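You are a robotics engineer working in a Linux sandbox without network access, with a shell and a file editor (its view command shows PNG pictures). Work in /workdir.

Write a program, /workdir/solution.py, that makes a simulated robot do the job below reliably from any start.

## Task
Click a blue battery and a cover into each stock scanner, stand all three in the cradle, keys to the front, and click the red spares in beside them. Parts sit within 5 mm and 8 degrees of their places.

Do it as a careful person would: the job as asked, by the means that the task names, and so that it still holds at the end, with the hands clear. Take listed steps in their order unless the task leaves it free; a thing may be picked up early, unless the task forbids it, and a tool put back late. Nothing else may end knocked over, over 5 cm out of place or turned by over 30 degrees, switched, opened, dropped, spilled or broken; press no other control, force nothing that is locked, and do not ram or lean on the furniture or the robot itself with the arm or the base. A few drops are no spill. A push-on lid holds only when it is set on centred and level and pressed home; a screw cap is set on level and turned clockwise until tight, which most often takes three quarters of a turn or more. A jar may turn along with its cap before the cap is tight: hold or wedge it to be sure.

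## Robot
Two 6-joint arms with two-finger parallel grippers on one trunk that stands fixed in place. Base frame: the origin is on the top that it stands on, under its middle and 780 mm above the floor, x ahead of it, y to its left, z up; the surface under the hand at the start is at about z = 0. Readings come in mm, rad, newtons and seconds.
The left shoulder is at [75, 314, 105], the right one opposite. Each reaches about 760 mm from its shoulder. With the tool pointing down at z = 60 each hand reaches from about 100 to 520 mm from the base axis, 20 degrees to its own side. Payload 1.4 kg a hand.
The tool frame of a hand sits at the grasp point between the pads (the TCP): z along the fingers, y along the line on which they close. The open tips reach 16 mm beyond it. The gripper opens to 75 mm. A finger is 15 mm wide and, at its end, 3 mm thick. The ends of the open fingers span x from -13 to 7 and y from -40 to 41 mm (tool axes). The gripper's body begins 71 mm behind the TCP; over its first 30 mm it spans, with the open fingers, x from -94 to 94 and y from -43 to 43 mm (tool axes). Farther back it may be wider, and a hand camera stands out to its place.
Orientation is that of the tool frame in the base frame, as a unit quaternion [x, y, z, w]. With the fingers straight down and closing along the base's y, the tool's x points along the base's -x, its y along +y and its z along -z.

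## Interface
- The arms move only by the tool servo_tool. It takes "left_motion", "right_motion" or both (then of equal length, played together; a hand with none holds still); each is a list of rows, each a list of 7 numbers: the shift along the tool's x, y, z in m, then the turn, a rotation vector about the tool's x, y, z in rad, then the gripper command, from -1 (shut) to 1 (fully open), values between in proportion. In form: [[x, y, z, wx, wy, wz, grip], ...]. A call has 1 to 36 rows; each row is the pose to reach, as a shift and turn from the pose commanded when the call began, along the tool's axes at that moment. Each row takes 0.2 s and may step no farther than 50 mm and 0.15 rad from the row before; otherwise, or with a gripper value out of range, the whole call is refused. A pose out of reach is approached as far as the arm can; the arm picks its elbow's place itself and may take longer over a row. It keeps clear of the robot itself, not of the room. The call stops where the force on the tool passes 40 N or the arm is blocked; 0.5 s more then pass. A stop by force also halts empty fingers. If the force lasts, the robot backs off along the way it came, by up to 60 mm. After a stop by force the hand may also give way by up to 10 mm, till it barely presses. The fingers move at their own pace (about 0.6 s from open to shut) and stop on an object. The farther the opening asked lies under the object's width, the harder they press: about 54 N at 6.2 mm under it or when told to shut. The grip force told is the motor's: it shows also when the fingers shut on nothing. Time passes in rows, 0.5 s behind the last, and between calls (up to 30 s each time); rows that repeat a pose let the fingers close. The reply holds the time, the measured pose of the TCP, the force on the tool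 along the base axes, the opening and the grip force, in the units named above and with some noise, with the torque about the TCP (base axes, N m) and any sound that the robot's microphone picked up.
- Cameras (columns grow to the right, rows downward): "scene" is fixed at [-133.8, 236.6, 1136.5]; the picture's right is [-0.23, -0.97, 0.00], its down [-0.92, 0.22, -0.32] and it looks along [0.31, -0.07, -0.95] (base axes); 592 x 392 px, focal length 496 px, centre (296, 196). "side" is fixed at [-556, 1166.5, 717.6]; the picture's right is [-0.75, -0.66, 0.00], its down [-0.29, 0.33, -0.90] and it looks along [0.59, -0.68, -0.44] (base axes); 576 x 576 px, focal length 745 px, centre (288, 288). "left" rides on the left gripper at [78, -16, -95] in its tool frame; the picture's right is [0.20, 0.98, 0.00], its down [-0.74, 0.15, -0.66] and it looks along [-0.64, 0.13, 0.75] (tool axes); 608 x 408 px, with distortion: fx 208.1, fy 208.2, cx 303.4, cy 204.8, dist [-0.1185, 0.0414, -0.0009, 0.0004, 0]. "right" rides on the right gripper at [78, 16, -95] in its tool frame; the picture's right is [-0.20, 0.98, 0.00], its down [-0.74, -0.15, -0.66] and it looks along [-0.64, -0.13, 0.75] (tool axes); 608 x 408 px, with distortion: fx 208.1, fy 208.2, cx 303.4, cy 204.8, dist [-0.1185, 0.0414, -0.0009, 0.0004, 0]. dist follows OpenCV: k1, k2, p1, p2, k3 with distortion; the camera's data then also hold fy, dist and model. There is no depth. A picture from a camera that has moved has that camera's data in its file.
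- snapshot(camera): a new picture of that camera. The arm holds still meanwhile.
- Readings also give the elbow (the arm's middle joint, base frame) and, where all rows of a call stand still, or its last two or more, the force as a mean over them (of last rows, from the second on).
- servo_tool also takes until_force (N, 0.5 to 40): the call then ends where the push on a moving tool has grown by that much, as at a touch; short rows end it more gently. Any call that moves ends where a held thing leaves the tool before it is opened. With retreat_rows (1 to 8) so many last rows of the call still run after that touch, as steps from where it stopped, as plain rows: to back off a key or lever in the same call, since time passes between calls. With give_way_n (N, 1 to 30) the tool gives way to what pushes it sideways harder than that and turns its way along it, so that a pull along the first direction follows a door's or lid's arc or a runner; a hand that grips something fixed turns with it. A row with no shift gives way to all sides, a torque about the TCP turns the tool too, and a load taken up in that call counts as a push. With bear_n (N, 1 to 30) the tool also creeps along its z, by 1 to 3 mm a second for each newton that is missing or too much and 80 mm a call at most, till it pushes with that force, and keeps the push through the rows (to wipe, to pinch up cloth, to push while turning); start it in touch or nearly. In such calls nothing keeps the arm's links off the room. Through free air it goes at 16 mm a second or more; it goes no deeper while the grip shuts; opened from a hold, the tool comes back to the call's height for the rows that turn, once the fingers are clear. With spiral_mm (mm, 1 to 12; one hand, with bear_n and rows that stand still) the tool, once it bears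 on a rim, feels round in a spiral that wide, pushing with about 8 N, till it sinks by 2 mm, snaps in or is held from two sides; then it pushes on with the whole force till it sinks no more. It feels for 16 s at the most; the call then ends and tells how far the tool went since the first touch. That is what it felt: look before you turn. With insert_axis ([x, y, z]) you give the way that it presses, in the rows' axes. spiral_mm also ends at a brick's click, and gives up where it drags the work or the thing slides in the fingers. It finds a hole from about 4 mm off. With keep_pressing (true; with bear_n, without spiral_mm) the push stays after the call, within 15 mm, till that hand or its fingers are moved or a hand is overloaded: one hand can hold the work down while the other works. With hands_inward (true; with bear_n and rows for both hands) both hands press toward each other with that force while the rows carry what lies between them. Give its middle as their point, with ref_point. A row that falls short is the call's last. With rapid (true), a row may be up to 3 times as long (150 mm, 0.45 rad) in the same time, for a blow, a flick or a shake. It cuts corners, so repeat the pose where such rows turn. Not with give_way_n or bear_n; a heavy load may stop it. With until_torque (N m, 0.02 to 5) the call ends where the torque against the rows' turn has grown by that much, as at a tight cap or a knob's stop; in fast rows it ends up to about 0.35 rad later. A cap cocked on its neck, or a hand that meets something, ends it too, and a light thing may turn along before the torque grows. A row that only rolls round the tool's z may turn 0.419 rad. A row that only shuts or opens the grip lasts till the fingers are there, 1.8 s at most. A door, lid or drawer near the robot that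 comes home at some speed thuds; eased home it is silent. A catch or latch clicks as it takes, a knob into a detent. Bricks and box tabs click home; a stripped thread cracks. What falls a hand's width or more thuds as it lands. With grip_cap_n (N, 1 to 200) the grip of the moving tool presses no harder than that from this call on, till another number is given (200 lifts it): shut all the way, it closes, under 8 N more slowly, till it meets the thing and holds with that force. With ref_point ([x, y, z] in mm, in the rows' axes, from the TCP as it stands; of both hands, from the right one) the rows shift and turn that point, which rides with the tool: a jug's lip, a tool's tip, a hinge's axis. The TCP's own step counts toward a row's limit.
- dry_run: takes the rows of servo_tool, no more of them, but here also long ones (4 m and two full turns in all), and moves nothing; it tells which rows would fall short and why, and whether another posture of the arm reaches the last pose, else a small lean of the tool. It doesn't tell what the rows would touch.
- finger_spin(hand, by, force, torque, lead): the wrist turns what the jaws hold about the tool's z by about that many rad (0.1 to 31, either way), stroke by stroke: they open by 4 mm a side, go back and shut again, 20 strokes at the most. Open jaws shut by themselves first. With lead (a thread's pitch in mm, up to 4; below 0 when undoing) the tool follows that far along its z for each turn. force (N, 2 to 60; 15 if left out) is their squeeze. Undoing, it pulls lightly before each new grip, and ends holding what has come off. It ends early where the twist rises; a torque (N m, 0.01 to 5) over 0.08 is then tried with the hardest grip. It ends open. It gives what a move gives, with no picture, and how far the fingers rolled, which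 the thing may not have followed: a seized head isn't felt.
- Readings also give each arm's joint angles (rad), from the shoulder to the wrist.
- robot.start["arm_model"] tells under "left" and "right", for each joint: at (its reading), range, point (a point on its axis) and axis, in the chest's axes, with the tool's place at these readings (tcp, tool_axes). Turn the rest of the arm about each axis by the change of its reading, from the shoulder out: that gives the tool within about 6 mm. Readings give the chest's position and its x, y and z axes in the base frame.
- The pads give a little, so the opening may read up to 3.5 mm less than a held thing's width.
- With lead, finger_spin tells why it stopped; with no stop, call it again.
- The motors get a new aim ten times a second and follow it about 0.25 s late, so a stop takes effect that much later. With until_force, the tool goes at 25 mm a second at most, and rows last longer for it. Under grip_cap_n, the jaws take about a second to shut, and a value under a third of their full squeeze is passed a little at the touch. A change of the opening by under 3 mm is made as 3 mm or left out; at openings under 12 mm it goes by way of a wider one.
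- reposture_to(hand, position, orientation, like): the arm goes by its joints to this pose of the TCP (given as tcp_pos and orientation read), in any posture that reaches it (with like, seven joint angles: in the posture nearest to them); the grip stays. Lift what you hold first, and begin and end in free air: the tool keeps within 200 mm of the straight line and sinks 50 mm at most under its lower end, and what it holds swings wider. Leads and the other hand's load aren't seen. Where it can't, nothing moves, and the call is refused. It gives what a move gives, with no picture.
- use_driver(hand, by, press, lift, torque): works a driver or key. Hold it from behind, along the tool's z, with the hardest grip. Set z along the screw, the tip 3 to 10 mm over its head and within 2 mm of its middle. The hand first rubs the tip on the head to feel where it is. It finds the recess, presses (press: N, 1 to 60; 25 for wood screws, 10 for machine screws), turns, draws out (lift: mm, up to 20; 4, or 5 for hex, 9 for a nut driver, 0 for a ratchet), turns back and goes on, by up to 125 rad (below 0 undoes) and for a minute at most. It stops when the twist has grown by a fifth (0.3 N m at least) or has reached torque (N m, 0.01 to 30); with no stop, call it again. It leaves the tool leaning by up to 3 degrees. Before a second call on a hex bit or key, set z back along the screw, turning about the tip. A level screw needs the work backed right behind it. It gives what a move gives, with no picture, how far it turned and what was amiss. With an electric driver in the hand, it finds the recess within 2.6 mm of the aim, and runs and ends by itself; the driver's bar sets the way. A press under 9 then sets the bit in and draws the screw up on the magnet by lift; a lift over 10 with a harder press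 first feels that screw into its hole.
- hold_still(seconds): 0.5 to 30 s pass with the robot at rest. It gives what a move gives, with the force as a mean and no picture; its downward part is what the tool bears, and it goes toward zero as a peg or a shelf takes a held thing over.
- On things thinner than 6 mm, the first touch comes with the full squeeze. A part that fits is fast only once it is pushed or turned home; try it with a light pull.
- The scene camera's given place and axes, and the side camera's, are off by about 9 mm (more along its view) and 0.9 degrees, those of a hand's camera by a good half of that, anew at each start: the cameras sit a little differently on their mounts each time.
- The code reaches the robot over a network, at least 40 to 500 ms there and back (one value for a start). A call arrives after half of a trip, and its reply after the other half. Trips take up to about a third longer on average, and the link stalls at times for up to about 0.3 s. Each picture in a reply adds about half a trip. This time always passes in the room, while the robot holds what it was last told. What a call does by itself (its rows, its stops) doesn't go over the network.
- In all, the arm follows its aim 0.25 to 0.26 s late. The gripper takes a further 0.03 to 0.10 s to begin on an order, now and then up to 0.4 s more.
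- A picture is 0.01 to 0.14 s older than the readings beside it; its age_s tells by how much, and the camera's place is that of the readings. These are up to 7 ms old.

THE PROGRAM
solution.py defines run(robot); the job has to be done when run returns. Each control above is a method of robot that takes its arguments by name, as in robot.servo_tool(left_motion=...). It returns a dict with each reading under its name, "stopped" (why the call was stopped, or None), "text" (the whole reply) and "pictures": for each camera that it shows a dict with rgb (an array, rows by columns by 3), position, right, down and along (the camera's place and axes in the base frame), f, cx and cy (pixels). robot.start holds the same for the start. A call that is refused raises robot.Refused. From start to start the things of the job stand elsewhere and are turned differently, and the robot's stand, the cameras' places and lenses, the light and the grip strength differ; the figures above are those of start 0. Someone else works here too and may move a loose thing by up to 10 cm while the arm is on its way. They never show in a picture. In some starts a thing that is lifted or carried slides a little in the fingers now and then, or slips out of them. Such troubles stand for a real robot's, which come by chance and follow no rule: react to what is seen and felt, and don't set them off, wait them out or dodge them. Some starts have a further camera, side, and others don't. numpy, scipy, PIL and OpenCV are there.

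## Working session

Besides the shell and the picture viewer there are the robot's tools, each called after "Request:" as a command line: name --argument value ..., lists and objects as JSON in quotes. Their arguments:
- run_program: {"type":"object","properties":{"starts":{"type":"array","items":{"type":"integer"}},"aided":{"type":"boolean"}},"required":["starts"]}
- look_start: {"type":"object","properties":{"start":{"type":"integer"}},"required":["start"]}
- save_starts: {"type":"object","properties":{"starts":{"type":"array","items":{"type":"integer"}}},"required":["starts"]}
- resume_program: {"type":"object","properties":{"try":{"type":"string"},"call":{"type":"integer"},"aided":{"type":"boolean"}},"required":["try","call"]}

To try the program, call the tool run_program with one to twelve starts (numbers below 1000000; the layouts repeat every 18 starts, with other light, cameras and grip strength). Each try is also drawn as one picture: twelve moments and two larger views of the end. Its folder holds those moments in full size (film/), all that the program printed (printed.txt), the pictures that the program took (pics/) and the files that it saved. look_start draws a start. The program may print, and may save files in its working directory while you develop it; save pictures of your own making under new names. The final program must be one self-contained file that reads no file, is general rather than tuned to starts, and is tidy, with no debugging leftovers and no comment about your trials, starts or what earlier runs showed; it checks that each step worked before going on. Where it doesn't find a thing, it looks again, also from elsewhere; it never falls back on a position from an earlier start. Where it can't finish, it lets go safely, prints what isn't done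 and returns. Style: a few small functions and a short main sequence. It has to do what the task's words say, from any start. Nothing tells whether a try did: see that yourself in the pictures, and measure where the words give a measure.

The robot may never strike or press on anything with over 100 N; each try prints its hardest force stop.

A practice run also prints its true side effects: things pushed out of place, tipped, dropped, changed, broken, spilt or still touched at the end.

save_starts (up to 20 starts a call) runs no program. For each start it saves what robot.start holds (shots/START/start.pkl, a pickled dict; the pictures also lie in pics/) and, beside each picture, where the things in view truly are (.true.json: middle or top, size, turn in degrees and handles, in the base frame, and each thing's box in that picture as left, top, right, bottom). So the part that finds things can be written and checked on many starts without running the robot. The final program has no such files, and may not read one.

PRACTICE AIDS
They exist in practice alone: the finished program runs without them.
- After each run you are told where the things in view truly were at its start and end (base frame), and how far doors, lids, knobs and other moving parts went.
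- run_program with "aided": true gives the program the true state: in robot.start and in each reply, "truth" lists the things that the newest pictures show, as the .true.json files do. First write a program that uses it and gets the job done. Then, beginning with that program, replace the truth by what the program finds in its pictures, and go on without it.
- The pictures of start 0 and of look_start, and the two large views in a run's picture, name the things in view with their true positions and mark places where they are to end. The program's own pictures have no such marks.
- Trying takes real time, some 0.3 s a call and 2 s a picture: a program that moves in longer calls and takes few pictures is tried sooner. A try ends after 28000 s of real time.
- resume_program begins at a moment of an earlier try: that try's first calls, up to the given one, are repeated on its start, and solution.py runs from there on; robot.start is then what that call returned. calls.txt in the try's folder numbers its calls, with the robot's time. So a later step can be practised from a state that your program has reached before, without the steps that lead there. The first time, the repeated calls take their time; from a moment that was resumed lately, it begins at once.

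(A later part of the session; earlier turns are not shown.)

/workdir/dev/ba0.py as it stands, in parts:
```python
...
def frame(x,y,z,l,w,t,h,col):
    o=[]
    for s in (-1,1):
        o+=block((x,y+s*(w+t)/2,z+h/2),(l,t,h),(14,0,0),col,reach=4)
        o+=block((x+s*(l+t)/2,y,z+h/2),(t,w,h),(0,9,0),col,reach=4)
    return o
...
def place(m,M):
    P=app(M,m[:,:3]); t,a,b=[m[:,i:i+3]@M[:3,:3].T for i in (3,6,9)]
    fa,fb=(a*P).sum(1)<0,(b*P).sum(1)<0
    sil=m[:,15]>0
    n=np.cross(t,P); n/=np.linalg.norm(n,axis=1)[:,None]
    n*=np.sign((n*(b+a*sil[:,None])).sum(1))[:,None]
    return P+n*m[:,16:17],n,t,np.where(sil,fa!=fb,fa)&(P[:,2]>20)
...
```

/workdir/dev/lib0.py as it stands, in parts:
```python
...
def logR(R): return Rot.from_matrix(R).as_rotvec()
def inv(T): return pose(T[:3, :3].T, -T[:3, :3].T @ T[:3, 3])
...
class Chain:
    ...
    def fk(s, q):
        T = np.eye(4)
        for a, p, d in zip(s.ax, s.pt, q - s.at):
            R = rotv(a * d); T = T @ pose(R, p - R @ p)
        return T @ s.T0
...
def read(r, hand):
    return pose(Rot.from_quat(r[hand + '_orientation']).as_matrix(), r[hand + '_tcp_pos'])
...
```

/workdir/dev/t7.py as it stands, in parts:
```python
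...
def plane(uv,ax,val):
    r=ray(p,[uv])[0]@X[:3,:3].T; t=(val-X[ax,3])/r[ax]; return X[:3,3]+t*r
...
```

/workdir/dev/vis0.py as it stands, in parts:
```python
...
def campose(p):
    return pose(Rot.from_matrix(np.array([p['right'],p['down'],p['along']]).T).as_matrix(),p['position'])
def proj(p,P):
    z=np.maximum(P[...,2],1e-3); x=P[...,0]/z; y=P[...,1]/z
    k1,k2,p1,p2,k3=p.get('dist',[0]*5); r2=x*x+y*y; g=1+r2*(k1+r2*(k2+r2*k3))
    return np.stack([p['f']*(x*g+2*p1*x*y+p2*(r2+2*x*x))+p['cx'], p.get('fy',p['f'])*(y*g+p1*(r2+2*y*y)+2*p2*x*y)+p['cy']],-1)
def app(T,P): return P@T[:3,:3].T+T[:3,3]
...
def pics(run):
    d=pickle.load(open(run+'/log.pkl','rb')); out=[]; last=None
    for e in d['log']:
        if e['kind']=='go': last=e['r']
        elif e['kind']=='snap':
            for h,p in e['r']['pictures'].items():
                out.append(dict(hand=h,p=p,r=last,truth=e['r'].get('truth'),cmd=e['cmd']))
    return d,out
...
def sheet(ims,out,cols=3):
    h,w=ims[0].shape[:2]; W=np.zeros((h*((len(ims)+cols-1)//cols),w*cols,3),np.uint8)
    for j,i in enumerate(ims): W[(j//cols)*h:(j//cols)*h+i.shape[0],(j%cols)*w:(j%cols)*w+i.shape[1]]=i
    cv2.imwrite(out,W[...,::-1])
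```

View /workdir/start0/pics/000_left.png

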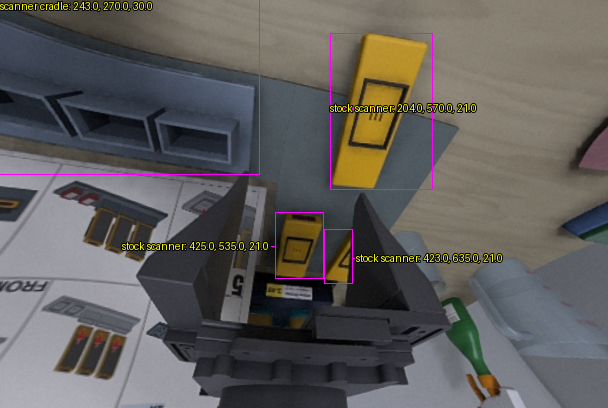

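```bash
cd /workdir; cat > dev/t12.py <<'E'
from vis0 import *
ims=[]
for n in (1,3,5,9):
    s=pickle.load(open(f'../shots/{n}/start.pkl','rb'))
    p=s['pictures']['side']; C=campose(p)
    u=proj(p,app(inv(C),np.array([[350,480-(50 if n==1 else 0),120.]])))[0].astype(int)
    x0=max(0,u[0]-130);y0=max(0,u[1]-120)
    ims.append(cv2.resize(np.clip(p['rgb'][y0:y0+240,x0:x0+260]*1.4,0,255).astype(np.uint8),None,fx=3,fy=3,interpolation=cv2.INTER_CUBIC))
sheet(ims,'../pics/a.png',2)
E
cd dev; python3 t12.py; grep -h -o '{[^{]*leaflet[^}]*}' ../shots/1/pics/*.true.json | head -2; grep -l leaflet ../shots/*/pics/*.true.json | head; python3 - <<'E'
import json
d=json.load(open('/workdir/shots/1/pics/000_scene.true.json'))
for t in (d if isinstance(d,list) else d['things']): print(t['name'],t['centre'],t.get('size'),t.get('yaw'),t.get('foot_top_z'))
E
```

```text
{"name": "leaflet", "centre": [430.0, 224.0, 133.0], "size": [420.0, 193.0, 265.0], "yaw": -89.0, "tilt": 0, "foot_top_z": [0.0, 265.0], "box": [-989, 54, 447, 1075]}
{"name": "leaflet", "centre": [430.0, 224.0, 133.0], "size": [420.0, 193.0, 265.0], "yaw": -89.0, "tilt": 0, "foot_top_z": [0.0, 265.0], "box": [539, -399, 1399, 183]}
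../shots/1/pics/000_left.true.json
../shots/1/pics/000_right.true.json
../shots/1/pics/000_scene.true.json
../shots/1/pics/000_side.true.json
stock scanner [425.0, 485.0, 21.0] [54.0, 150.0, 25.0] -88.0 [8.0, 33.0]
stock scanner [423.0, 585.0, 21.0] [54.0, 150.0, 25.0] -93.0 [8.0, 33.0]
stock scanner [207.0, 516.0, 21.0] [54.0, 150.0, 25.0] 53.0 [8.0, 33.0]
scanner battery [217.0, -210.0, 15.0] [34.0, 56.0, 14.0] -87.0 [8.0, 22.0]
scanner battery [219.0, -290.0, 15.0] [34.0, 56.0, 14.0] -94.0 [8.0, 22.0]
scanner battery [281.0, -229.0, 15.0] [34.0, 56.0, 14.0] 8.0 [8.0, 22.0]
spare battery [301.0, -290.0, 18.0] [34.0, 56.0, 19.0] -92.0 [8.0, 27.0]
spare battery [381.0, -210.0, 18.0] [34.0, 56.0, 19.0] -85.0 [8.0, 27.0]
battery cover [381.0, -295.0, 17.0] [48.0, 70.0, 18.0] -90.0 [8.0, 26.0]
battery cover [467.0, -212.0, 17.0] [48.0, 70.0, 18.0] -90.0 [8.0, 26.0]
battery cover [469.0, -295.0, 17.0] [48.0, 70.0, 18.0] -90.0 [8.0, 26.0]
scanner cradle [243.0, 220.0, 30.0] [364.0, 100.0, 44.0] -90.0 [8.0, 52.0]
leaflet [430.0, 224.0, 133.0] [420.0, 193.0, 265.0] -89.0 [0.0, 265.0]
kit board [345.0, 150.0, 4.0] [956.0, 320.0, 8.0] -90.0 [0.0, 8.0]
rubber stamp [250.0, -370.0, 39.0] [62.0, 32.0, 78.0] -90.0 [0.0, 78.0]
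price checker [612.0, -395.0, 104.0] [128.0, 116.0, 208.0] -90.0 [0.0, 208.0]
```

View /workdir/pics/a.png

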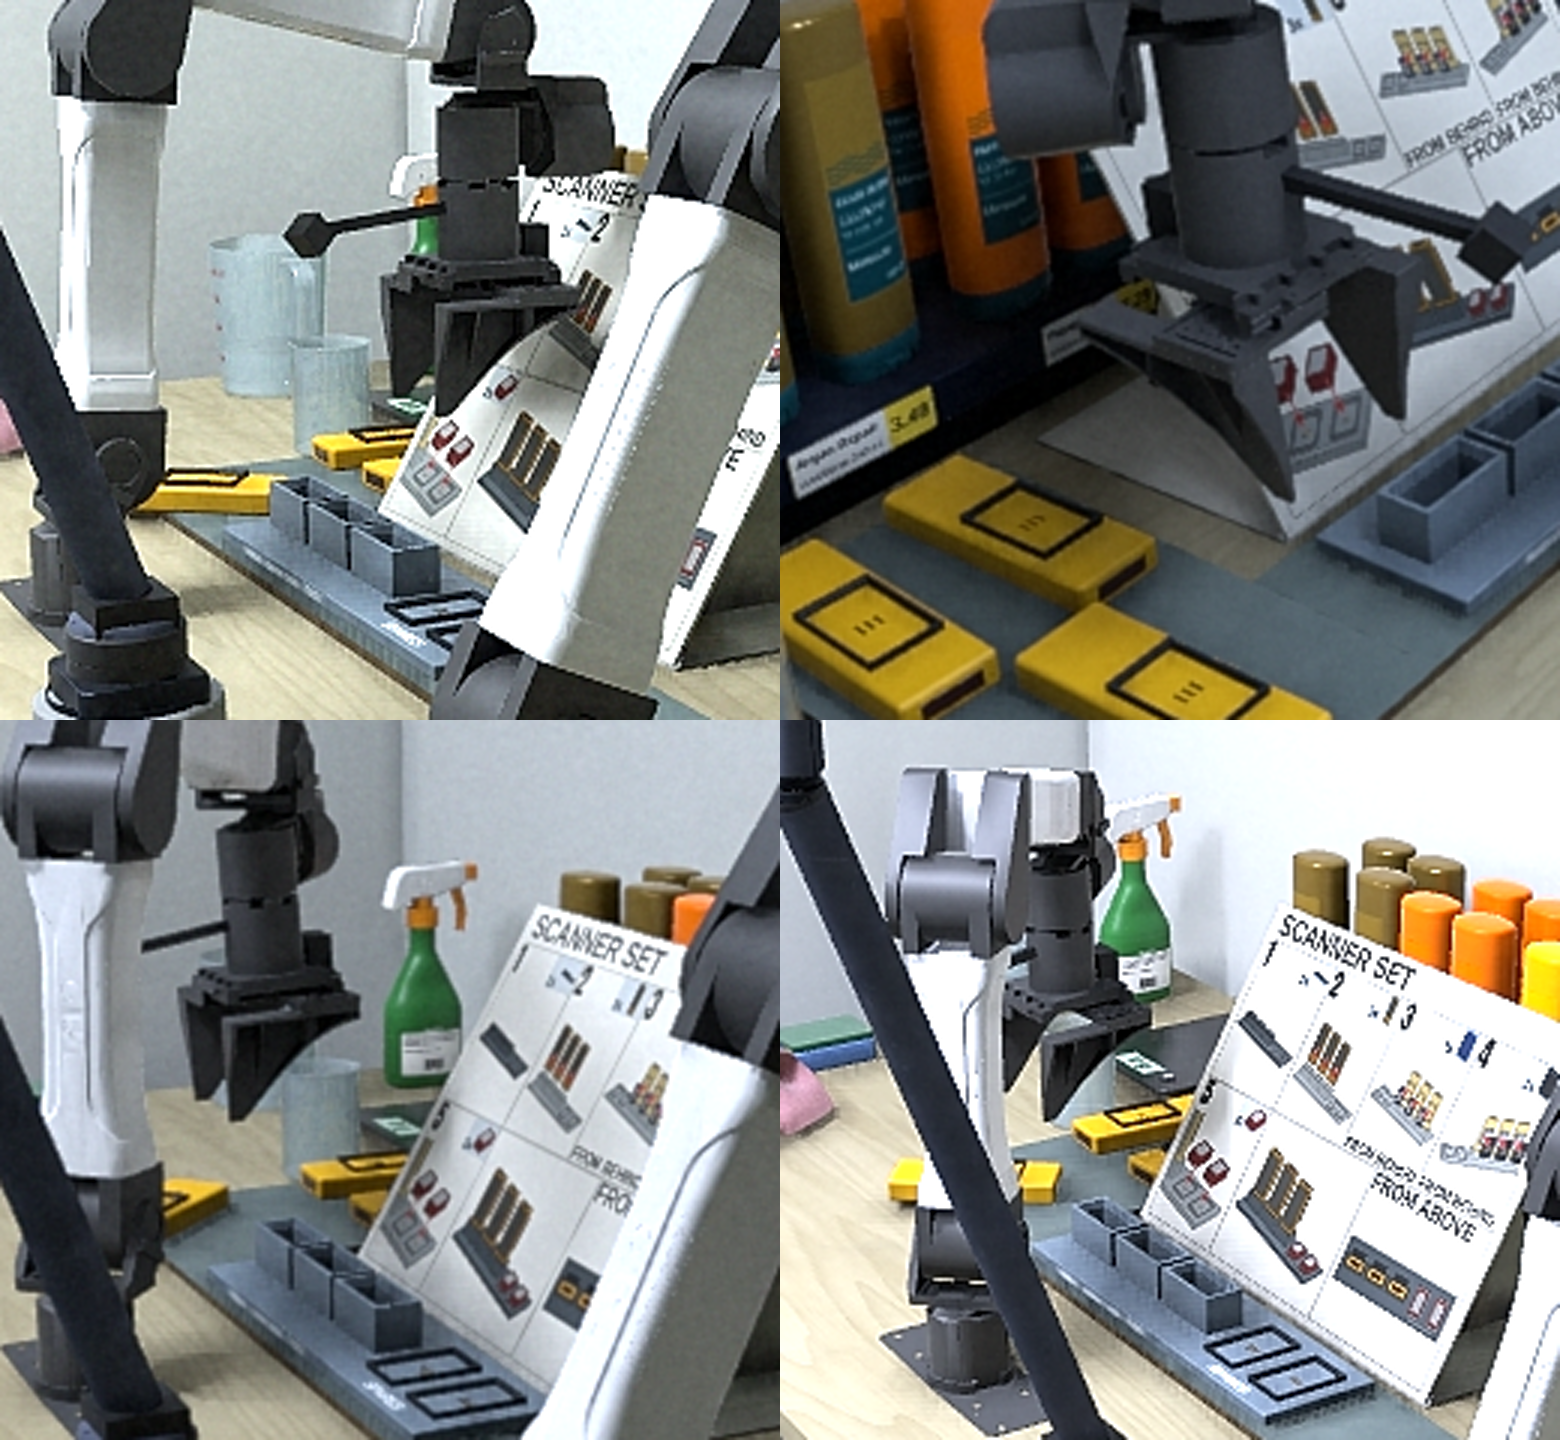

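```bash
cd /workdir; ls runs/004_start1 runs/004_start1/pics | head -20; cat runs/004_start1/pics/$(ls runs/004_start1/pics | grep json | grep -v true | sed -n 6p); head -5 runs/004_start1/calls.txt; cd dev; python3 - <<'E'
import pickle,numpy as np
d=pickle.load(open('../runs/004_start1/log.pkl','rb'))
s=d['start']
print({k:v for k,v in s['pictures']['left'].items() if k!='rgb'})
print(s['arm_model']['left'])
print(d['log'][0]['r']['text'])
print([k for k in d['log'][0]['r']])
from lib0 import *
for h in('left','right'):
    c=Chain(s,h);E=[]
    for e in d['log']:
        if e['kind']=='go':
            r=e['r'];T=read(r,h);F=c.fk(np.array(r[h+'_joint angles'])[J]);E.append(np.r_[(T-F)[:3,3],np.degrees(logR(T[:3,:3]@F[:3,:3].T))])
    print(np.abs(E).max(0).round(2),np.std(E,0).round(2))
E
```

```text
runs/004_start1:
calls.txt
film
film.png
log.pkl
pics
printed.txt
solution.py

runs/004_start1/pics:
000_left.json
000_left.png
000_right.json
000_right.png
000_scene.json
000_scene.png
000_side.json
000_side.png
002_right.json
002_right.png
{"position": [253.9, -234.3, 206.3], "right": [0.1991, 0.98, -0.0059], "down": [0.7443, -0.1474, 0.6514], "along": [0.6375, -0.1341, -0.7586], "f": 208.1, "cx": 303.4, "cy": 204.8, "fy": 208.2, "dist": [-0.1185, 0.0414, -0.0009, 0.0004, 0], "model": "radial", "age_s": 0.041}1 1.8 s servo_tool
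2 1.9 s snapshot
3 4.2 s servo_tool
4 4.2 s snapshot
5 6.1 s servo_tool
{'position': array([229.2, 280.7, 226.3]), 'right': array([-0.2042,  0.9789, -0.0042]), 'down': array([0.7378, 0.1568, 0.6567]), 'along': array([ 0.6434,  0.131 , -0.7542]), 'f': 208.1, 'cx': 303.4, 'cy': 204.8, 'fy': 208.2, 'dist': array([-0.1185,  0.0414, -0.0009,  0.0004,  0.    ]), 'model': 'radial', 'age_s': 0.041}
{'at': [0.00576, 0.07191, 0.0, 1.72735, 1.34251, 1.56853, 0.00663], 'range': [[-2.58309, 3.01942], [-1.53589, 2.05949], [0.0, 0.0], [0.03491, 3.05433], [-1.53589, 1.53589], [0.03491, 3.10669], [-2.05949, 2.05949]], 'point': [[60.0, 300.0, -40.9], [80.0, 299.9, 0.0], [80.0, 299.9, 0.0], [99.0, 299.8, 263.4], [351.2, 298.3, 266.3], [390.7, 298.1, 192.3], [351.2, 298.2, 157.0]], 'axis': [[0.0, 0.0, -1.0], [0.0058, 1.0, 0.0], [0.0, 0.0, 0.0], [0.0058, 1.0, 0.0], [0.0058, 1.0, 0.0], [1.0, -0.0058, -0.0003], [0.0003, 0.0023, 1.0]], 'slides': [False, False, False, False, False, False, False], 'tcp': [307.1, 297.9, 26.0], 'tool_axes': [[-1.0, -0.0009, 0.0003], [-0.0009, 1.0, -0.0023], [-0.0003, -0.0023, -1.0]]}
time_s: 1.8
left_tcp_pos: [307.0, 297.8, 131.0]
left_orientation: [0.0, 1.0, -0.001, 0.0]
left_ft_force: [1.2, 0.2, -1.0]
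left_mean force: [-0.17, 0.24, 0.19]
left_torque: [0.06, -0.01, 0.02]
left_width: 75.1
left_grip_force: 0.1
left_joint angles: [0.007, 0.072, 0.0, 1.728, 1.342, 1.569, 0.007]
left_elbow: [99.1, 299.9, 367.9]
right_tcp_pos: [429.9, -249.2, 100.0]
right_orientation: [-0.001, 1.0, 0.003, 0.002]
right_ft_force: [-0.7, -0.6, 0.4]
right_mean force: [-1.55, 0.15, -0.77]
right_torque: [0.01, -0.02, 0.02]
right_width: 75.1
right_grip_force: 0.2
right_joint angles: [0.12, 0.578, 0.0, 1.176, 1.382, 1.567, 0.119]
right_elbow: [223.0, -280.0, 326.1]
right joints allow a turn about the tool's z of: [1.92, -2.269]
chest position: [-0.1, -0.1, 105.1]
chest axes: [[1.0, 0.0, 0.0], [0.0, 1.0, 0.0], [0.0, 0.0, 1.0]]
['stopped', 'text', 'time_s', 'left_tcp_pos', 'left_orientation', 'left_ft_force', 'left_mean force', 'left_torque', 'left_width', 'left_grip_force', 'left_joint angles', 'left_elbow', 'right_tcp_pos', 'right_orientation', 'right_ft_force', 'right_mean force', 'right_torque', 'right_width', 'right_grip_force', 'right_joint angles', 'right_elbow', "right joints allow a turn about the tool's z of", 'chest position', 'chest axes', 'truth', 'pictures']
[0.45 0.5  0.6  0.13 0.19 0.12] [0.19 0.2  0.25 0.05 0.06 0.04]
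[0.48 0.55 0.49 0.09 0.18 0.14] [0.17 0.14 0.16 0.04 0.06 0.07]
```

```bash
mkdir -p /workdir/dev/src; cd /workdir/dev/src; cat > p1.py <<'E'
"""Fits batteries and covers to the stock scanners, stands them in the cradle, adds the spares.

Lengths are in mm. A pose is a 4x4 matrix; a small motion is a shift and a rotation vector.
A part's own frame has x along its length, z up and the origin in the middle of its underside.
"""
import functools
import itertools

import cv2
import numpy as np
from scipy.ndimage import gaussian_filter1d, maximum_filter, maximum_filter1d
from scipy.spatial.transform import Rotation

X, Y, Z = np.eye(3)
DEG = np.pi / 180
inv, norm = np.linalg.inv, np.linalg.norm
RANDOM = np.random.default_rng(0)


class Trouble(Exception):
    """A step did not work out; it may be tried again."""


# ---------------------------------------------------------------- geometry

def pose(shift=(0, 0, 0), turn=(0, 0, 0)):
    T = np.eye(4)
    T[:3, :3] = Rotation.from_rotvec(turn).as_matrix()
    T[:3, 3] = shift
    return T


def motion(T):
    return np.r_[T[:3, 3], Rotation.from_matrix(T[:3, :3]).as_rotvec()]


def moved(T, step):
    return T @ pose(step[:3], step[3:])


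def apply(T, points):
    return np.asarray(points, float) @ np.swapaxes(T[..., :3, :3], -1, -2) + T[..., None, :3, 3]


def cross_matrix(v):
    return np.cross(np.eye(3), v)


def adjoint(T):
    R = T[:3, :3]
    return np.block([[R, cross_matrix(T[:3, 3]) @ R], [np.zeros((3, 3)), R]])


def unit(v):
    return v / (norm(v, axis=-1, keepdims=True) + 1e-12)


def heading(v):
    return np.arctan2(v[1], v[0]) / DEG


def flat(place, yaw=0):
    return pose(place, Z * yaw * DEG)


def hand_pose(place, yaw=0, tilt=0):
    """Fingers down, then raised by tilt toward the heading yaw; the camera is behind them."""
    return flat(place, yaw) @ pose(turn=Y * (180 - tilt) * DEG)


def gap(a, b):
    """Distance in mm and angle in degrees between two poses."""
    step = motion(inv(a) @ b)
    return norm(step[:3]), norm(step[3:]) / DEG


def corners(low, high):
    return np.array(list(itertools.product(*zip(low, high))), float)


def box(T, low, high):
    """An obstacle: the pose of its middle and its half size."""
    return T @ pose(np.add(low, high) / 2), np.subtract(high, low) / 2


def distance(points, boxes):
    """Signed distance of each point from the nearest box."""
    beyond = np.array([np.abs(apply(inv(T), points)) - half for T, half in boxes])
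    return (norm(np.maximum(beyond, 0), axis=-1) + np.minimum(beyond.max(-1), 0)).min(0)


# ---------------------------------------------------------------- arms

class Arm:
    """One arm, with a running estimate of how far its joints are from their readings."""

    JOINTS = [0, 1, 3, 4, 5, 6]
    STEADY_ERROR = np.array([.6, .9, .9, 1.5, 1.8, 1.5]) * DEG
    POSTURE_ERROR = np.array([.2, .25, .25, .4, .4, .4]) * DEG

    def __init__(self, robot, side):
        self.robot, self.side, self.reply = robot, side, robot.start
        model, chest = robot.start["arm_model"][side], np.array(robot.start["chest position"])
        self.zero, self.limits, pivots, axes = (
            np.array(model[key], float)[self.JOINTS] for key in ("at", "range", "point", "axis"))
        self.pivots, self.axes = pivots + chest, unit(axes)
        self.twists = np.zeros((6, 4, 4))
        self.twists[:, :3, :3] = [cross_matrix(axis) for axis in self.axes]
        self.twists[:, :3, 3] = np.cross(self.pivots, self.axes)
        self.home = pose(model["tcp"] + chest,
                         Rotation.from_matrix(np.transpose(model["tool_axes"])).as_rotvec())
        camera = robot.start["pictures"][side]
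        axes = np.transpose([camera[key] for key in ("right", "down", "along")])
        self.mount = inv(self.reading) @ pose(camera["position"],
                                              Rotation.from_matrix(axes).as_rotvec())
        self.errors = np.zeros(12)
        self.doubt = np.diag(np.r_[self.STEADY_ERROR, self.POSTURE_ERROR] ** 2)
        self.opening, self.load, self.clicks = 75., None, 0

    def value(self, name):
        return np.array(self.reply[f"{self.side}_{name}"], float)

    @property
    def reading(self):
        return pose(self.value("tcp_pos"), Rotation.from_quat(self.value("orientation")).as_rotvec())

    @property
    def offsets(self):
        return self.errors[:6] + self.errors[6:]

    @property
    def joints(self):
        return self.value("joint angles")[self.JOINTS] + self.offsets

    @property
    def tool(self):
        return inv(self.to_reading(self.joints)) @ self.reading

    def to_reading(self, joints):
        return self.forward(joints - self.offsets) @ inv(self.forward(joints))

    def bearing(self, place):
        return heading(np.subtract(place[:2], self.pivots[0, :2]))

    def around(self, bearing, radius, height):
        return apply(flat((*self.pivots[0, :2], 0), bearing), [(radius, 0, height)])[0]

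    def links(self, joints):
        angles = np.moveaxis(joints - self.zero, -1, 0)[..., None, None]
        turns = [np.eye(4) + np.sin(a) * K + (1 - np.cos(a)) * (K @ K)
                 for a, K in zip(angles, self.twists)]
        return list(itertools.accumulate(turns, np.matmul))

    def forward(self, joints):
        return self.links(joints)[-1] @ self.home

    def jacobian(self, joints):
        return np.transpose([adjoint(link) @ np.r_[K[:3, 3], axis]
                             for link, K, axis in zip(self.links(joints), self.twists, self.axes)])

    def solve(self, target, joints=None):
        """The joint angles that come nearest to a pose, and by how many mm they miss it."""
        if joints is None:
            joints = np.array([self.bearing(target[:3, 3]) * DEG * self.axes[0, 2],
                               .3, 1.5, 1.2, 1.57, 0])
        weights = np.array([1, 1, 1, 200, 200, 200])
        for _ in range(40):
            T = self.forward(joints)
            miss = weights * motion(inv(T) @ target)
            if norm(miss) < .01:
                break
            A = weights[:, None] * (adjoint(inv(T)) @ self.jacobian(joints))
            step = np.linalg.solve(A.T @ A + 100 * np.eye(6), A.T @ miss)
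            joints = np.clip(joints + step / max(1, 2 * np.abs(step).max()),
                             self.limits[:, 0] + .03 + self.offsets,
                             self.limits[:, 1] - .03 + self.offsets)
        return joints, norm(miss)

    def reaches(self, *targets):
        return all(self.solve(target)[1] < 1 for target in targets)

    def clearance(self, joints, boxes, opening=None):
        """For each posture, the least room between the boxes and the arm, hand and load."""
        half = (self.opening if opening is None else opening) / 2
        hand = [(x, side * y, z, radius) for side in (-1, 1) for x, y, z, radius in (
            (-3, half, 9, 7), (-8, half, -15, 12), (-5, half + 8, -40, 12),
            (-38, half + 8, -45, 12), (-5, half + 15, -62, 13), (-40, half + 15, -62, 13),
            (-74, half + 12, -66, 13), (-80, 33, -86, 16), (-10, 33, -86, 16),
            (85, 16, -100, 16), (-44, 0, -150 + 25 * side, 38))]
        if self.load:
            hand += [(*point, 0) for point in apply(self.load.in_hand, self.load.kind.hull)]
        hand, links = np.array(hand), self.links(joints)
        forearm = np.linspace(self.pivots[2], self.pivots[3], 5)
        points = np.concatenate([apply(links[5] @ self.home, hand[:, :3]), apply(links[2], forearm),
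                                 apply(links[3], self.pivots[4:5])], axis=-2)
        return (distance(points, boxes) - np.r_[hand[:, 3], 40, 30, 30, 30, 45, 50]).min(-1)

    def route(self, goal, boxes, margin=22):
        """A short chain of postures that keeps the margin, or as much as its ends allow."""
        start = self.joints
        nodes = [start, goal]

        def length(a, b):
            return norm((nodes[a] - nodes[b]) * (1, 1, 1, .5, .5, .2))

        @functools.cache
        def free(a, b):
            path = np.linspace(nodes[a], nodes[b], int(length(a, b) * 30) + 3)
            room, places = self.clearance(path, boxes), self.forward(path)[:, :3, 3]
            allowed = [end_room - 2 + norm(places - end, axis=1) / 8 for end, end_room in ends]
            return np.all(room >= np.minimum(margin, np.min(allowed, axis=0)))

        ends = [(self.forward(q)[:3, 3], self.clearance(q, boxes)) for q in nodes]
        if free(0, 1):
            return nodes
        for spread in (60, 110, 160):
            for _ in range(40):
                between = start + RANDOM.random() * (goal - start)
                aside = np.r_[RANDOM.normal(0, spread, 2), RANDOM.uniform(0, spread)]
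                via, _ = self.solve(pose(aside) @ self.forward(between), between)
                if self.clearance(via, boxes) >= margin:
                    nodes.append(via)
            chains = [(0, *vias, 1) for count in (1, 2)
                      for vias in itertools.permutations(range(2, len(nodes)), count)]
            for chain in sorted(chains, key=lambda c: sum(map(length, c, c[1:]))):
                if all(map(free, chain, chain[1:])):
                    return [nodes[k] for k in chain]
        raise Trouble(f"the {self.side} arm has no free way")

    def send(self, steps, **options):
        """Play steps (poses seen from the tool as it stands) and return why they were stopped."""
        before, grip = self.joints, self.opening / 37.5 - 1
        rows = [[*map(float, motion(step) * (1e-3, 1e-3, 1e-3, 1, 1, 1)), grip] for step in steps]
        self.reply = self.robot.servo_tool(**{f"{self.side}_motion": rows}, **options)
        self.clicks += "click" in self.reply["text"]
        kept = np.r_[np.ones(6), np.full(6, np.exp(-norm(self.joints - before)))]
        fresh = np.r_[np.zeros(6), self.POSTURE_ERROR] ** 2 * (1 - kept ** 2)
        self.errors *= kept
        self.doubt = self.doubt * np.outer(kept, kept) + np.diag(fresh)
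        return self.reply["stopped"]

    def follow(self, readings):
        origin = self.reading
        for first in range(0, len(readings), 35):
            part = readings[first:first + 35]
            stopped = self.send([inv(origin) @ T for T in (*part, part[-1])])
            if stopped:
                raise Trouble(f"the {self.side} arm was stopped: {stopped}")
            origin = part[-1]

    def travel(self, target, boxes):
        """Go to a pose through free air, or as near to it as the arm can."""
        chain = self.route(self.solve(target)[0], boxes)
        path = np.vstack([np.linspace(a, b, 60) for a, b in zip(chain, chain[1:])])
        poses = self.forward(path - self.offsets)
        rows = np.cumsum([0] + [max(np.divide(gap(a, b), (28, 5.5)))
                                for a, b in zip(poses, poses[1:])])
        eased = (1 - np.cos(np.linspace(0, np.pi, int(rows[-1] * np.pi / 2) + 3)[1:])) / 2
        path = np.transpose([np.interp(eased * rows[-1], rows, angle) for angle in path.T])
        self.follow(list(self.forward(path - self.offsets)))

    def line(self, target, stride=15, **options):
        """Go straight to a pose; returns why the move was stopped, if it was."""
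        goal = self.to_reading(self.solve(target, self.joints)[0]) @ target
        step = motion(inv(self.reading) @ goal)
        count = min(35, int(max(norm(step[:3]) / stride, norm(step[3:]) / .08)) + 1)
        return self.send([moved(np.eye(4), step * min(1, k / count))
                          for k in range(1, count + 2)], **options)

    def settle(self, target, within=1.):
        """Go straight to a pose and take out what friction and sag leave over."""
        for _ in range(5):
            stopped = self.line(target)
            if stopped:
                raise Trouble(f"the {self.side} arm was stopped: {stopped}")
            off, turned = gap(self.tool, target)
            if off < within and turned < .8 * within:
                break

    def shift(self, by, **options):
        return self.line(pose(by) @ self.tool, **options)

    def grip(self, opening):
        self.opening = float(opening)
        self.send([np.eye(4)])
        return float(self.value("width"))
E
cat > p2.py <<'E'


# ---------------------------------------------------------------- what the parts look like

LIGHT, YELLOW, BLUE, RED, WHITE = np.array(
    [(2, 2, 2), (3, 3, -6), (-3, -3, 6), (6, -3, -3), (0, 6, 0)]) / 6
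EDGE = np.dtype([("point", float, 3), ("along", float, 3), ("face", float, 3), ("side", float, 3),
                 ("colour", float, 3), ("outline", bool), ("radius", float), ("room", float)])


def edge(a, b, count, face, side, colour, outline=False, radius=0, room=99):
    """Points from a to b where the colour falls off toward side; room is the way to its like."""
    a, b = np.array(a, float), np.array(b, float)
    return [(a + (b - a) * (k + .5) / count, unit(b - a), face, side, colour, outline, radius, room)
            for k in range(count)]


def patch(middle, size, counts, colour, room):
    """The borders of a rectangle on an upward face."""
    found = []
    for (along, across), count, sign in (
            (*pair, sign) for pair in zip(((X, Y), (Y, X)), counts) for sign in (-1, 1)):
        centre = middle + sign * across * (across[:2] @ size) / 2
        half = along * max((along[:2] @ size) / 2 - 1.5, .4)
        found += edge(centre - half, centre + half, count, Z, sign * across, colour, room=room)
    return found


def block(middle, size, counts, colour, radius=0, room=99):
    """The edges of a block, each of which counts where it lies on the block's outline."""
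    half, found = np.array(size) / 2 - radius, []
    for (along, a, b), count in zip(((X, Y, Z), (Y, Z, X), (Z, X, Y)), counts):
        for face, side in itertools.product((a, -a), (b, -b)):
            centre, reach = middle + (face + side) * half, along * (along @ half - 2)
            found += edge(centre - reach, centre + reach, count, face, side, colour,
                          True, radius, room)
    return found


def well(floor):
    """The low black wall round a battery's seat."""
    found = []
    for sign in (-1, 1):
        found += block(floor + sign * 19 * Y + 1.8 * Z, (57.3, 2.8, 3.6), (14, 0, 0), -LIGHT, room=4)
        found += block(floor + sign * 30.05 * X + 1.8 * Z, (2.8, 35.2, 3.6), (0, 9, 0), -LIGHT, room=4)
    return found


def filled(x, y, z, length, width, weight):
    return [(x, y, z, length, width, weight)]


def border(x, y, z, length, width, thickness, weight):
    """A band just outside a rectangle, as two filled rectangles whose weights sum to weight."""
    outer, inner = (length + 2 * thickness) * (width + 2 * thickness), length * width
    return (filled(x, y, z, length + 2 * thickness, width + 2 * thickness,
                   weight * outer / (outer - inner))
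            + filled(x, y, z, length, width, -weight * inner / (outer - inner)))


def surroundings(size):
    return [area for z in (0, size[2]) for area in border(0, 0, z, size[0] + 4, size[1] + 4, 8, -.5)]


class Kind:
    """A sort of part: its size, its edges for fitting and a rough top view for finding it."""

    def __init__(self, name, size, edges, colour, areas, symmetric=True):
        self.name, self.size, self.edges = name, np.array(size, float), np.array(edges, EDGE)
        self.colour, self.areas, self.symmetric = colour, areas, symmetric
        self.low, self.high = self.size * (-.5, -.5, 0), self.size * (.5, .5, 1)
        self.hull = np.vstack([corners(self.low * (k, 1, 1), self.high * (k, 1, 1))
                               for k in (1, 1 / 3)])


def battery(name, colour, height):
    edges = (patch(height * Z, (44.35, 26.3), (12, 8), WHITE, 3)
             + block(height / 2 * Z, (55, 33.3, height), (12, 8, 2), colour))
    size = (56, 34, height)
    return Kind(name, size, edges, colour, border(0, 0, height, 44, 24, 5, 1.5) + surroundings(size))


def cover_edges(seat):
    stripes = [point for k in range(-3, 4)
               for point in patch(seat + (.5 + 4.02 * k, 0, 18), (1.9, 28.2), (1, 4), LIGHT, 1.6)]
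    return stripes + block(seat + 9 * Z, (68.9, 47.4, 18), (14, 10, 2), -LIGHT)


SEAT = np.array([-11.7, 0, 20.5])
BAYS = [np.array([0, y, 12.2]) for y in (-89, -151)]
POCKETS = [np.array([.5, y, 44]) for y in (134.8, 59.6, -15.5)]
BODY = block(10.25 * Z, (149.55, 53.5, 20.5), (30, 12, 2), YELLOW, 4)
BODY_AREAS = filled(0, 0, 20, 146, 50, 1) + surroundings((150, 54, 20))

BATTERY = battery("blue battery", BLUE, 14)
SPARE = battery("red spare", RED, 19)
COVER = Kind("cover", (70, 48, 18), cover_edges(0 * Z), -LIGHT,
             border(0, 0, 18, 32, 30, 8, .5) + filled(0, 0, 18, 66, 44, .5) + surroundings((70, 48, 18)))
SCANNER = Kind("scanner", (150, 54, 24), BODY + well(SEAT), YELLOW,
               BODY_AREAS + border(SEAT[0], 0, 23, 56, 34, 4, -.3), False)
CRADLE = Kind(
    "cradle", (100, 364, 44),
    [point for bay in BAYS for point in well(bay)]
    + [point for rim in POCKETS for point in patch(rim, (33.9, 68), (7, 12), LIGHT, 3)
       + patch(rim, (27.2, 61.3), (7, 12), -LIGHT, 3)], LIGHT,
    [area for x, y, z in BAYS for area in border(x, y, z + 2, 56, 34, 4, -1)
     + border(x, y, z, 66, 44, 6, .5) + filled(x, y, z, 48, 26, .5)]
    + [area for x, y, z in POCKETS for area in border(x, y, z, 27, 61, 4, .7)
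       + filled(x, y, z, 22, 56, -.7)], False)


def finger_edges(width):
    found, facing = [], np.array([.6, 0, -.8])
    for s in (-1, 1):
        for a, b, count, side in (((-17.5, 0, 5), (-44.9, 0, -35), 14, (-.3, -s, .3)),
                                  ((5, 3, 8), (5.9, 5.6, -10), 6, s * Y),
                                  ((5.9, 8.2, -18), (5.9, 18.1, -42), 10, s * Y),
                                  ((5, .5, 14), (5, 1.5, 14), 2, X + Z)):
            ends = (np.array([a, b]) + Y * width / 2) * (1, s, 1)
            found += edge(*ends, count, facing, side, -LIGHT)
    return np.array(found, EDGE)


def gripper_solids(width):
    """Corner points of convex pieces that make up the fingers and the gripper's body."""
    sections = [(16, -13, 7, 3), (-15, -32, 7, 8), (-38, -48, 7, 18), (-60, -88, 7, 30)]
    rings = [corners((back, 0, z), (front, thick, z)) + Y * width / 2
             for z, back, front, thick in sections]
    fingers = [np.vstack(pair) * (1, s, 1) for s in (-1, 1) for pair in zip(rings, rings[1:])]
    return fingers + [corners((-95, -70, -100), (7, 70, -58))]


# ---------------------------------------------------------------- pictures

class View:
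    """A picture of a hand camera. Poses here are in the camera's frame."""

    def __init__(self, picture):
        self.lens = {key: picture[key] for key in ("f", "fy", "cx", "cy", "dist")}
        self.image = cv2.GaussianBlur(np.float32(picture["rgb"]), (5, 5), .6)
        self.hidden = np.zeros(self.image.shape[:2], np.float32)

    def project(self, points):
        x, y = np.moveaxis(points[..., :2] / np.maximum(points[..., 2:], 1), -1, 0)
        k1, k2, p1, p2, k3 = self.lens["dist"]
        r = np.minimum(x * x + y * y, 25)
        bulge = 1 + r * (k1 + r * (k2 + r * k3))
        u = x * bulge + 2 * p1 * x * y + p2 * (r + 2 * x * x)
        v = y * bulge + 2 * p2 * x * y + p1 * (r + 2 * y * y)
        return np.stack([self.lens["f"] * u + self.lens["cx"],
                         self.lens["fy"] * v + self.lens["cy"]], -1)

    def hide(self, points):
        """Leave out the pixels that a convex solid covers."""
        outline = cv2.convexHull(np.int32(np.clip(self.project(points), -2000, 2000)))
        cv2.fillConvexPoly(self.hidden, outline, 1)
        cv2.polylines(self.hidden, [outline], True, 1, 5)

    def sample(self, pixels):
        """Colours at a grid of pixels, and whether each can be seen."""
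        pixels = np.float32(np.clip(pixels, -9, 2000))
        hidden = cv2.remap(self.hidden, pixels, None, cv2.INTER_LINEAR, borderValue=1)
        return cv2.remap(self.image, pixels, None, cv2.INTER_CUBIC), hidden < .1

    def lay_out(self, edges, T):
        """The edges that face the camera: their pixels, normals, scales and pose derivatives."""
        points = apply(T, edges["point"])
        along, face, side = (edges[key] @ T[:3, :3].T for key in ("along", "face", "side"))
        front, flank = (face * points).sum(1) < 0, (side * points).sum(1) < 0
        out = unit(np.cross(along, points))
        out *= np.sign((out * (side + face * edges["outline"][:, None])).sum(1))[:, None]
        points += out * edges["radius"][:, None]
        pixels = self.project(points)
        slopes = np.stack([self.project(points + .01 * e) - pixels for e in (X, Y, Z)], -1) * 100
        normal = unit(np.einsum("nij,nj->ni", slopes, along))[:, ::-1] * (1, -1)
        slope = np.einsum("ni,nij->nj", normal, slopes)
        sign = np.sign((slope * out).sum(1))[:, None]
        normal, slope = normal * sign, slope * sign
        scale = np.where(edges["outline"], (slope * out).sum(1), np.abs((slope * side).sum(1)))
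        seen = (np.where(edges["outline"], front != flank, front) & (points[:, 2] > 20)
                & (edges["room"] * scale > 1.1) & self.sample(pixels[None])[1][0])
        change = np.c_[slope, np.cross(points, slope)] @ adjoint(T)
        return edges[seen], pixels[seen], normal[seen], scale[seen], change[seen]

    def contrast(self, edges, pixels, normal, offsets):
        """How sharply each edge's colour falls at the offsets along its normal, and how bright."""
        def across(shift):
            line = pixels[:, None] + normal[:, None] * (offsets + shift)[:, None]
            samples = [self.sample(line + k * normal[:, None, ::-1] * (1, -1)) for k in (-1, 0, 1)]
            return np.mean([colour for colour, _ in samples], 0), samples[1][1]
        (inner, seen_inner), (outer, seen_outer) = across(-.5), across(.5)
        fall = np.einsum("nsc,nc->ns", inner - outer, edges["colour"]) * (seen_inner & seen_outer)
        return fall, (inner + outer).mean(2) / 2 + 15

    def snap(self, edges, T, spread, reach):
        """The best of many poses drawn round T, judged by the edges within reach pixels."""
        edges, pixels, normal, _, change = self.lay_out(edges, T)
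        if len(edges) < 12:
            return T
        fall, light = self.contrast(edges, pixels, normal, np.arange(-reach, reach + .1, .5))
        strength, best = np.tanh(np.maximum(fall / light - .015, 0) / .06), np.zeros(6)
        for blur, share in ((reach / 3, 1), (reach / 6, .4), (reach / 12, .15)):
            blurred = gaussian_filter1d(maximum_filter1d(strength, int(blur) | 1), blur / 2 + .5)
            steps = np.vstack([best, best + RANDOM.normal(size=(2500, 6)) * spread * share])
            cells = np.clip(np.rint(2 * (steps @ change.T + reach)), 0, 4 * reach).astype(int)
            best = steps[(blurred[np.arange(len(edges)), cells].mean(1)
                          - .01 * ((steps / spread) ** 2).sum(1)).argmax()]
        return moved(T, best)

    def refine(self, edges, T, prior, spread):
        """Fit a pose to the nearest edges. Returns it, its covariance and the share that match."""
        covariance, share = np.diag(spread ** 2), 0
        for reach in (3, 3, 2, 2, 1.5, 1.5):
            seen, pixels, normal, scale, change = self.lay_out(edges, T)
            if len(seen) < 20:
                return T, covariance, 0
            offsets = np.arange(-reach - .25, reach + .3, .25)
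            fall, light = self.contrast(seen, pixels, normal, offsets)
            near = np.abs(offsets) <= np.minimum(reach, seen["room"] * scale)[:, None]
            rows, peak = np.arange(len(seen)), np.where(near, fall, -999).argmax(1)
            a, b, c = (fall[rows, peak + k] for k in (-1, 0, 1))
            sharp = (b > .022 * light[rows, peak]) & (b >= a) & (b >= c)
            miss = offsets[peak] + (a - c) / np.minimum(a - 2 * b + c, -1e-6) / 8
            pull, step = motion(inv(T) @ prior) / spread ** 2, np.zeros(6)
            for _ in range(3):
                weight = sharp / (1 + ((miss - change @ step) * 4 / reach) ** 2) / .5 ** 2
                covariance = inv(change.T @ (weight[:, None] * change) + np.diag(spread ** -2))
                step = covariance @ (change.T @ (weight * miss) + pull)
            T, share = moved(T, step), np.mean(sharp & (np.abs(miss - change @ step) < .6))
        return T, covariance, share * min(1, len(seen) / 40)

    def fit(self, edges, T, spread):
        """Find a part's pose near T; spread tells how far off T may be, in mm and degrees."""
        spread = np.multiply(spread, (1, 1, 1, DEG, DEG, DEG))
        fits = [self.refine(edges, T, T, spread)]
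        for reach in (14, 30):
            if fits[-1][2] < .85:
                near = self.snap(edges, self.snap(edges, T, spread, reach), spread / 3, 8)
                fits.append(self.refine(edges, near, T, spread))
        return max(fits, key=lambda fit: fit[2])

    def candidates(self, kind, floor, low, high, count):
        """Likely poses of a kind on the plane floor, within a rectangle of that plane."""
        cell, radius = 2, int(norm(kind.size[:2]) / 4) + 8
        grid = np.stack(np.meshgrid(*(np.arange(a - cell * radius, b + cell * radius, cell)
                                      for a, b in zip(low, high)), 0), -1)[:, :, 0]
        maps = {}
        for z in {area[2] for area in kind.areas}:
            colours, seen = self.sample(self.project(apply(floor, grid + z * Z)))
            values = np.log(np.maximum(colours, 0) + 12) @ kind.colour
            maps[z] = np.float32(np.where(seen, values - np.median(values[seen]), 0)
                                 if seen.any() else 0 * values)
        span = np.arange(-radius, radius + 1) * cell
        yaws = np.arange(0, 180 if kind.symmetric else 360, 500 / kind.size.max())
        scores = np.zeros((len(yaws), *grid.shape[:2]))
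        for score, yaw in zip(scores, yaws):
            local = np.stack(np.meshgrid(span, span), -1) @ flat(0 * Z, yaw)[:2, :2]
            for height, values in maps.items():
                kernel = 0
                for x, y, z, length, width, weight in kind.areas:
                    inside = np.clip(((length / 2, width / 2) - np.abs(local - (x, y))) / cell + .5, 0, 1)
                    kernel += (z == height) * weight * inside.prod(-1) * cell ** 2 / (length * width)
                score += cv2.filter2D(values, -1, np.float32(kernel))
        best = scores.max(0)
        peaks = np.argwhere((best == maximum_filter(best, 15))[radius:-radius, radius:-radius]) + radius
        peaks = sorted(map(tuple, peaks), key=lambda peak: -best[peak])[:count]
        return [floor @ flat(grid[peak], yaws[scores[:, peak[0], peak[1]].argmax()])
                for peak in peaks if best[peak] > .1]
E
cd /workdir/dev; cat > mk.py <<'E'
import sys,types
def load(parts=('p1','p2','p3')):
    import os
    src=''.join(open(f'/workdir/dev/src/{p}.py').read() for p in parts if os.path.exists(f'/workdir/dev/src/{p}.py'))
    open('/workdir/dev/sol.py','w').write(src); return src
if __name__=='__main__':
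    src=load()
    for t in sys.argv[1:]: src+='\n'+open(f'/workdir/dev/src/{t}.py').read()
    open('/workdir/solution.py','w').write(src)
E
python3 mk.py; cat > t13.py <<'E'
import mk; mk.load()
from sol import *
import vis0,pickle,time,types
np.set_printoptions(suppress=True,precision=2,linewidth=200)
KIND={'stock scanner':SCANNER,'scanner battery':BATTERY,'spare battery':SPARE,'battery cover':COVER,'scanner cradle':CRADLE}
def tp(t): return flat((t['centre'][0],t['centre'][1],t['foot_top_z'][0]),t['yaw']+90)
for run in ['004_start1','003_start0']:
  d,P=vis0.pics('../runs/'+run)
  rob=types.SimpleNamespace(start=d['start'])
  arms={h:Arm(rob,h) for h in('left','right')}
  for h,a in arms.items():
    es=[e for e in P if e['hand']==h and e['r'][h+'_width']>74]
    v=View(dict(es[0]['p'],rgb=np.mean([e['p']['rgb'] for e in es],0)))
    T,c,s=v.fit(finger_edges(75),inv(a.mount),(4,4,4,.3,.3,.3)); print(h,len(es),s,motion(a.mount@T)*[1,1,1,57,57,57],np.sqrt(np.diag(c))); a.mount=inv(T)
  for i,e in enumerate(P):
    if e['hand'] not in arms or i%2: continue
    a=arms[e['hand']]; a.reply=e['r']; v=View(e['p']); C=a.tool@a.mount
    for s in gripper_solids(e['r'][a.side+'_width']): v.hide(apply(inv(a.mount),s))
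    t0=time.time(); out=[]
    for k in ((SCANNER,CRADLE) if a.side=='left' else (BATTERY,SPARE,COVER)):
        fl=inv(C)@pose(8*Z); c=C[:2,3]
        for T in v.candidates(k,fl,(110,c[1]-250),(540,c[1]+250),5):
            M,cov,s=v.fit(k.edges,T,(5,5,5,2.5,2.5,5)); W=C@M
            tr=[tp(t) for t in e['truth'] if KIND.get(t['name']) is k]
            dd=min([norm((W-x)[:2,3]) for x in tr]+[999])
            out.append('%s %.2f%s'%(k.name[:3],s,'*' if dd<35 else ''))
    print(i,a.side,a.tool[:3,3].round(),'%.1fs'%(time.time()-t0),', '.join(out))
E
python3 t13.py
```

```text
left 12 0.984375 [-2.5  -6.08 -1.64 -0.29 -0.18  0.22] [0.14 0.13 0.27 0.   0.   0.  ]
right 14 1.0 [ 1.6   4.24 -1.67  0.4   0.18 -0.22] [0.14 0.14 0.28 0.   0.   0.  ]
0 right [ 430. -249.  100.] 2.2s blu 0.36, blu 0.55, blu 0.26, blu 0.32, blu 0.36, red 1.00*, red 0.33*, red 0.19*, red 0.30, red 0.31, cov 0.26, cov 0.37, cov 0.23*, cov 0.46, cov 0.25*
2 right [ 261. -249.  111.] 1.9s blu 1.00*, blu 0.96*, blu 1.00*, blu 0.46*, blu 0.35, red 0.92*, red 0.99*, red 0.39, red 0.27, red 0.36, cov 0.34*, cov 0.47*, cov 0.28*, cov 0.29*, cov 0.32
4 right [ 329. -230.  128.] 1.9s blu 0.87*, blu 0.86*, blu 0.25*, blu 0.18*, blu 0.21, red 0.98*, red 0.94*, red 0.43*, red 0.18*, red 0.29, cov 0.48, cov 0.50, cov 0.28*, cov 0.28, cov 0.38*
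6 right [ 330. -229.  131.] 2.1s blu 0.84*, blu 0.98*, blu 0.76*, blu 0.24*, blu 0.17*, red 0.99*, red 0.99*, red 0.29, red 0.24*, red 0.42*, cov 0.42, cov 0.27, cov 0.22*, cov 0.25*, cov 0.18
8 right [244.  10. 101.] 2.2s blu 0.31, blu 0.20, blu 0.64, blu 0.31, blu 0.32, red 0.21, red 0.39, red 0.39, red 0.24, red 0.36, cov 0.35, cov 0.37, cov 0.48, cov 0.41, cov 0.50
10 right [377. -11. 107.] 2.3s blu 0.33, blu 0.23, blu 0.32, blu 0.26, blu 0.25, red 0.28, red 0.30, red 0.36, red 0.19, red 0.21, cov 0.44, cov 0.48, cov 0.37, cov 0.42, cov 0.28
12 right [389. -35. 104.] 2.2s blu 0.36, blu 0.33, blu 0.24, blu 0.13, blu 0.46, red 0.25, red 0.20, red 0.15, red 0.15, red 0.20, cov 0.50, cov 0.41, cov 0.50, cov 0.35, cov 0.35
14 left [281. 490. 138.] 33.6s sca 0.99*, sca 0.99*, sca 0.87*, sca 0.54, sca 0.37, cra 0.28, cra 0.17, cra 0.44, cra 0.26, cra 0.22
16 left [261. 350. 139.] 33.5s sca 0.76*, sca 0.46, sca 0.20, sca 0.26, sca 0.24, cra 0.86*, cra 0.55, cra 0.45, cra 0.39, cra 0.41
18 left [260. 219. 119.] 31.5s sca 0.17, sca 0.15, sca 0.27, sca 0.14, sca 0.33, cra 0.91*, cra 0.14, cra 0.79, cra 0.55, cra 0.48
20 left [260. 108. 120.] 30.4s sca 0.36, sca 0.20, cra 0.85*, cra 0.53, cra 0.21, cra 0.24, cra 0.28
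22 left [151. -10.  71.] 30.5s sca 0.39, sca 0.23, cra 0.21, cra 0.64, cra 0.86*, cra 0.14, cra 0.15
24 left [150. -11.  70.] 31.2s sca 0.21, sca 0.13, cra 0.21, cra 0.47, cra 0.84*, cra 0.19, cra 0.19
26 left [243.  92. 200.] 30.8s sca 0.39, sca 0.32, cra 0.17, cra 0.15, cra 0.43, cra 0.90*, cra 0.11
28 right [242. -29. 150.] 1.2s cov 0.53, cov 0.30
30 right [243. -29. 150.] 1.2s cov 0.60
left 11 0.859375 [ 0.17  0.83  0.37 -0.46 -0.09  0.48] [0.16 0.14 0.32 0.   0.   0.  ]
right 11 0.9375 [ 5.93 -3.81 -3.42 -0.05  0.11  0.02] [0.14 0.13 0.29 0.   0.   0.  ]
0 right [ 381. -200.  141.] 1.8s blu 1.00*, blu 0.37*, blu 0.37, blu 0.48, blu 0.47, red 0.99*, red 0.99*, red 0.46, red 0.29, red 0.26*, cov 0.62, cov 0.45, cov 0.52, cov 0.34*, cov 0.48
2 right [ 331. -200.  110.] 1.8s blu 0.90*, blu 0.85*, blu 0.45*, blu 0.29*, blu 0.42, red 0.99*, red 1.00*, red 0.26, red 0.44, red 0.23*, cov 0.58, cov 0.62, cov 0.44, cov 0.39*, cov 0.61
4 right [ 217. -159.   70.] 1.8s blu 1.00*, blu 1.00*, blu 0.86*, blu 0.31, blu 0.45*, red 0.96*, red 0.32, red 0.23, red 0.00*, red 0.35, cov 0.40, cov 0.49, cov 0.31, cov 0.30, cov 0.24
6 right [ 467. -162.   71.] 2.0s blu 0.36, blu 0.33, blu 0.20, blu 0.44, blu 0.38, red 0.98*, red 0.42, red 0.33*, red 0.38, red 0.15, cov 0.31, cov 0.32, cov 0.32, cov 0.43*, cov 0.34*
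8 right [240.   0. 130.] 1.9s blu 0.82*, blu 0.20*, blu 0.49, blu 0.43, blu 0.37, red 0.92*, red 0.24*, red 0.31, red 0.42, red 0.27, cov 0.63, cov 0.39, cov 0.49, cov 0.39*, cov 0.58
10 right [251. 109. 110.] 2.0s blu 0.33, blu 0.33, blu 0.37, blu 0.27, blu 0.31, red 0.31, red 0.31, red 0.29, red 0.21, red 0.31, cov 0.56, cov 0.56, cov 0.48, cov 0.35, cov 0.33
12 left [358. 582. 108.] 33.5s sca 0.77*, sca 0.81*, sca 0.78*, sca 0.36, sca 0.32, cra 0.20, cra 0.15, cra 0.15, cra 0.25, cra 0.23
14 left [244. 400. 136.] 33.2s sca 0.88*, sca 0.40, sca 0.10, sca 0.46, sca 0.18, cra 0.89*, cra 0.56, cra 0.48, cra 0.58, cra 0.38
16 left [236. 160. 116.] 32.9s sca 0.28, sca 0.09, cra 0.98*, cra 0.54, cra 0.51, cra 0.64, cra 0.53
18 left [278. 199. 194.] 32.1s cra 0.90*, cra 0.25, cra 0.89, cra 0.18, cra 0.21
20 left [217. 101. 134.] 32.7s cra 0.98*, cra 0.58, cra 0.21, cra 0.23, cra 0.30
```

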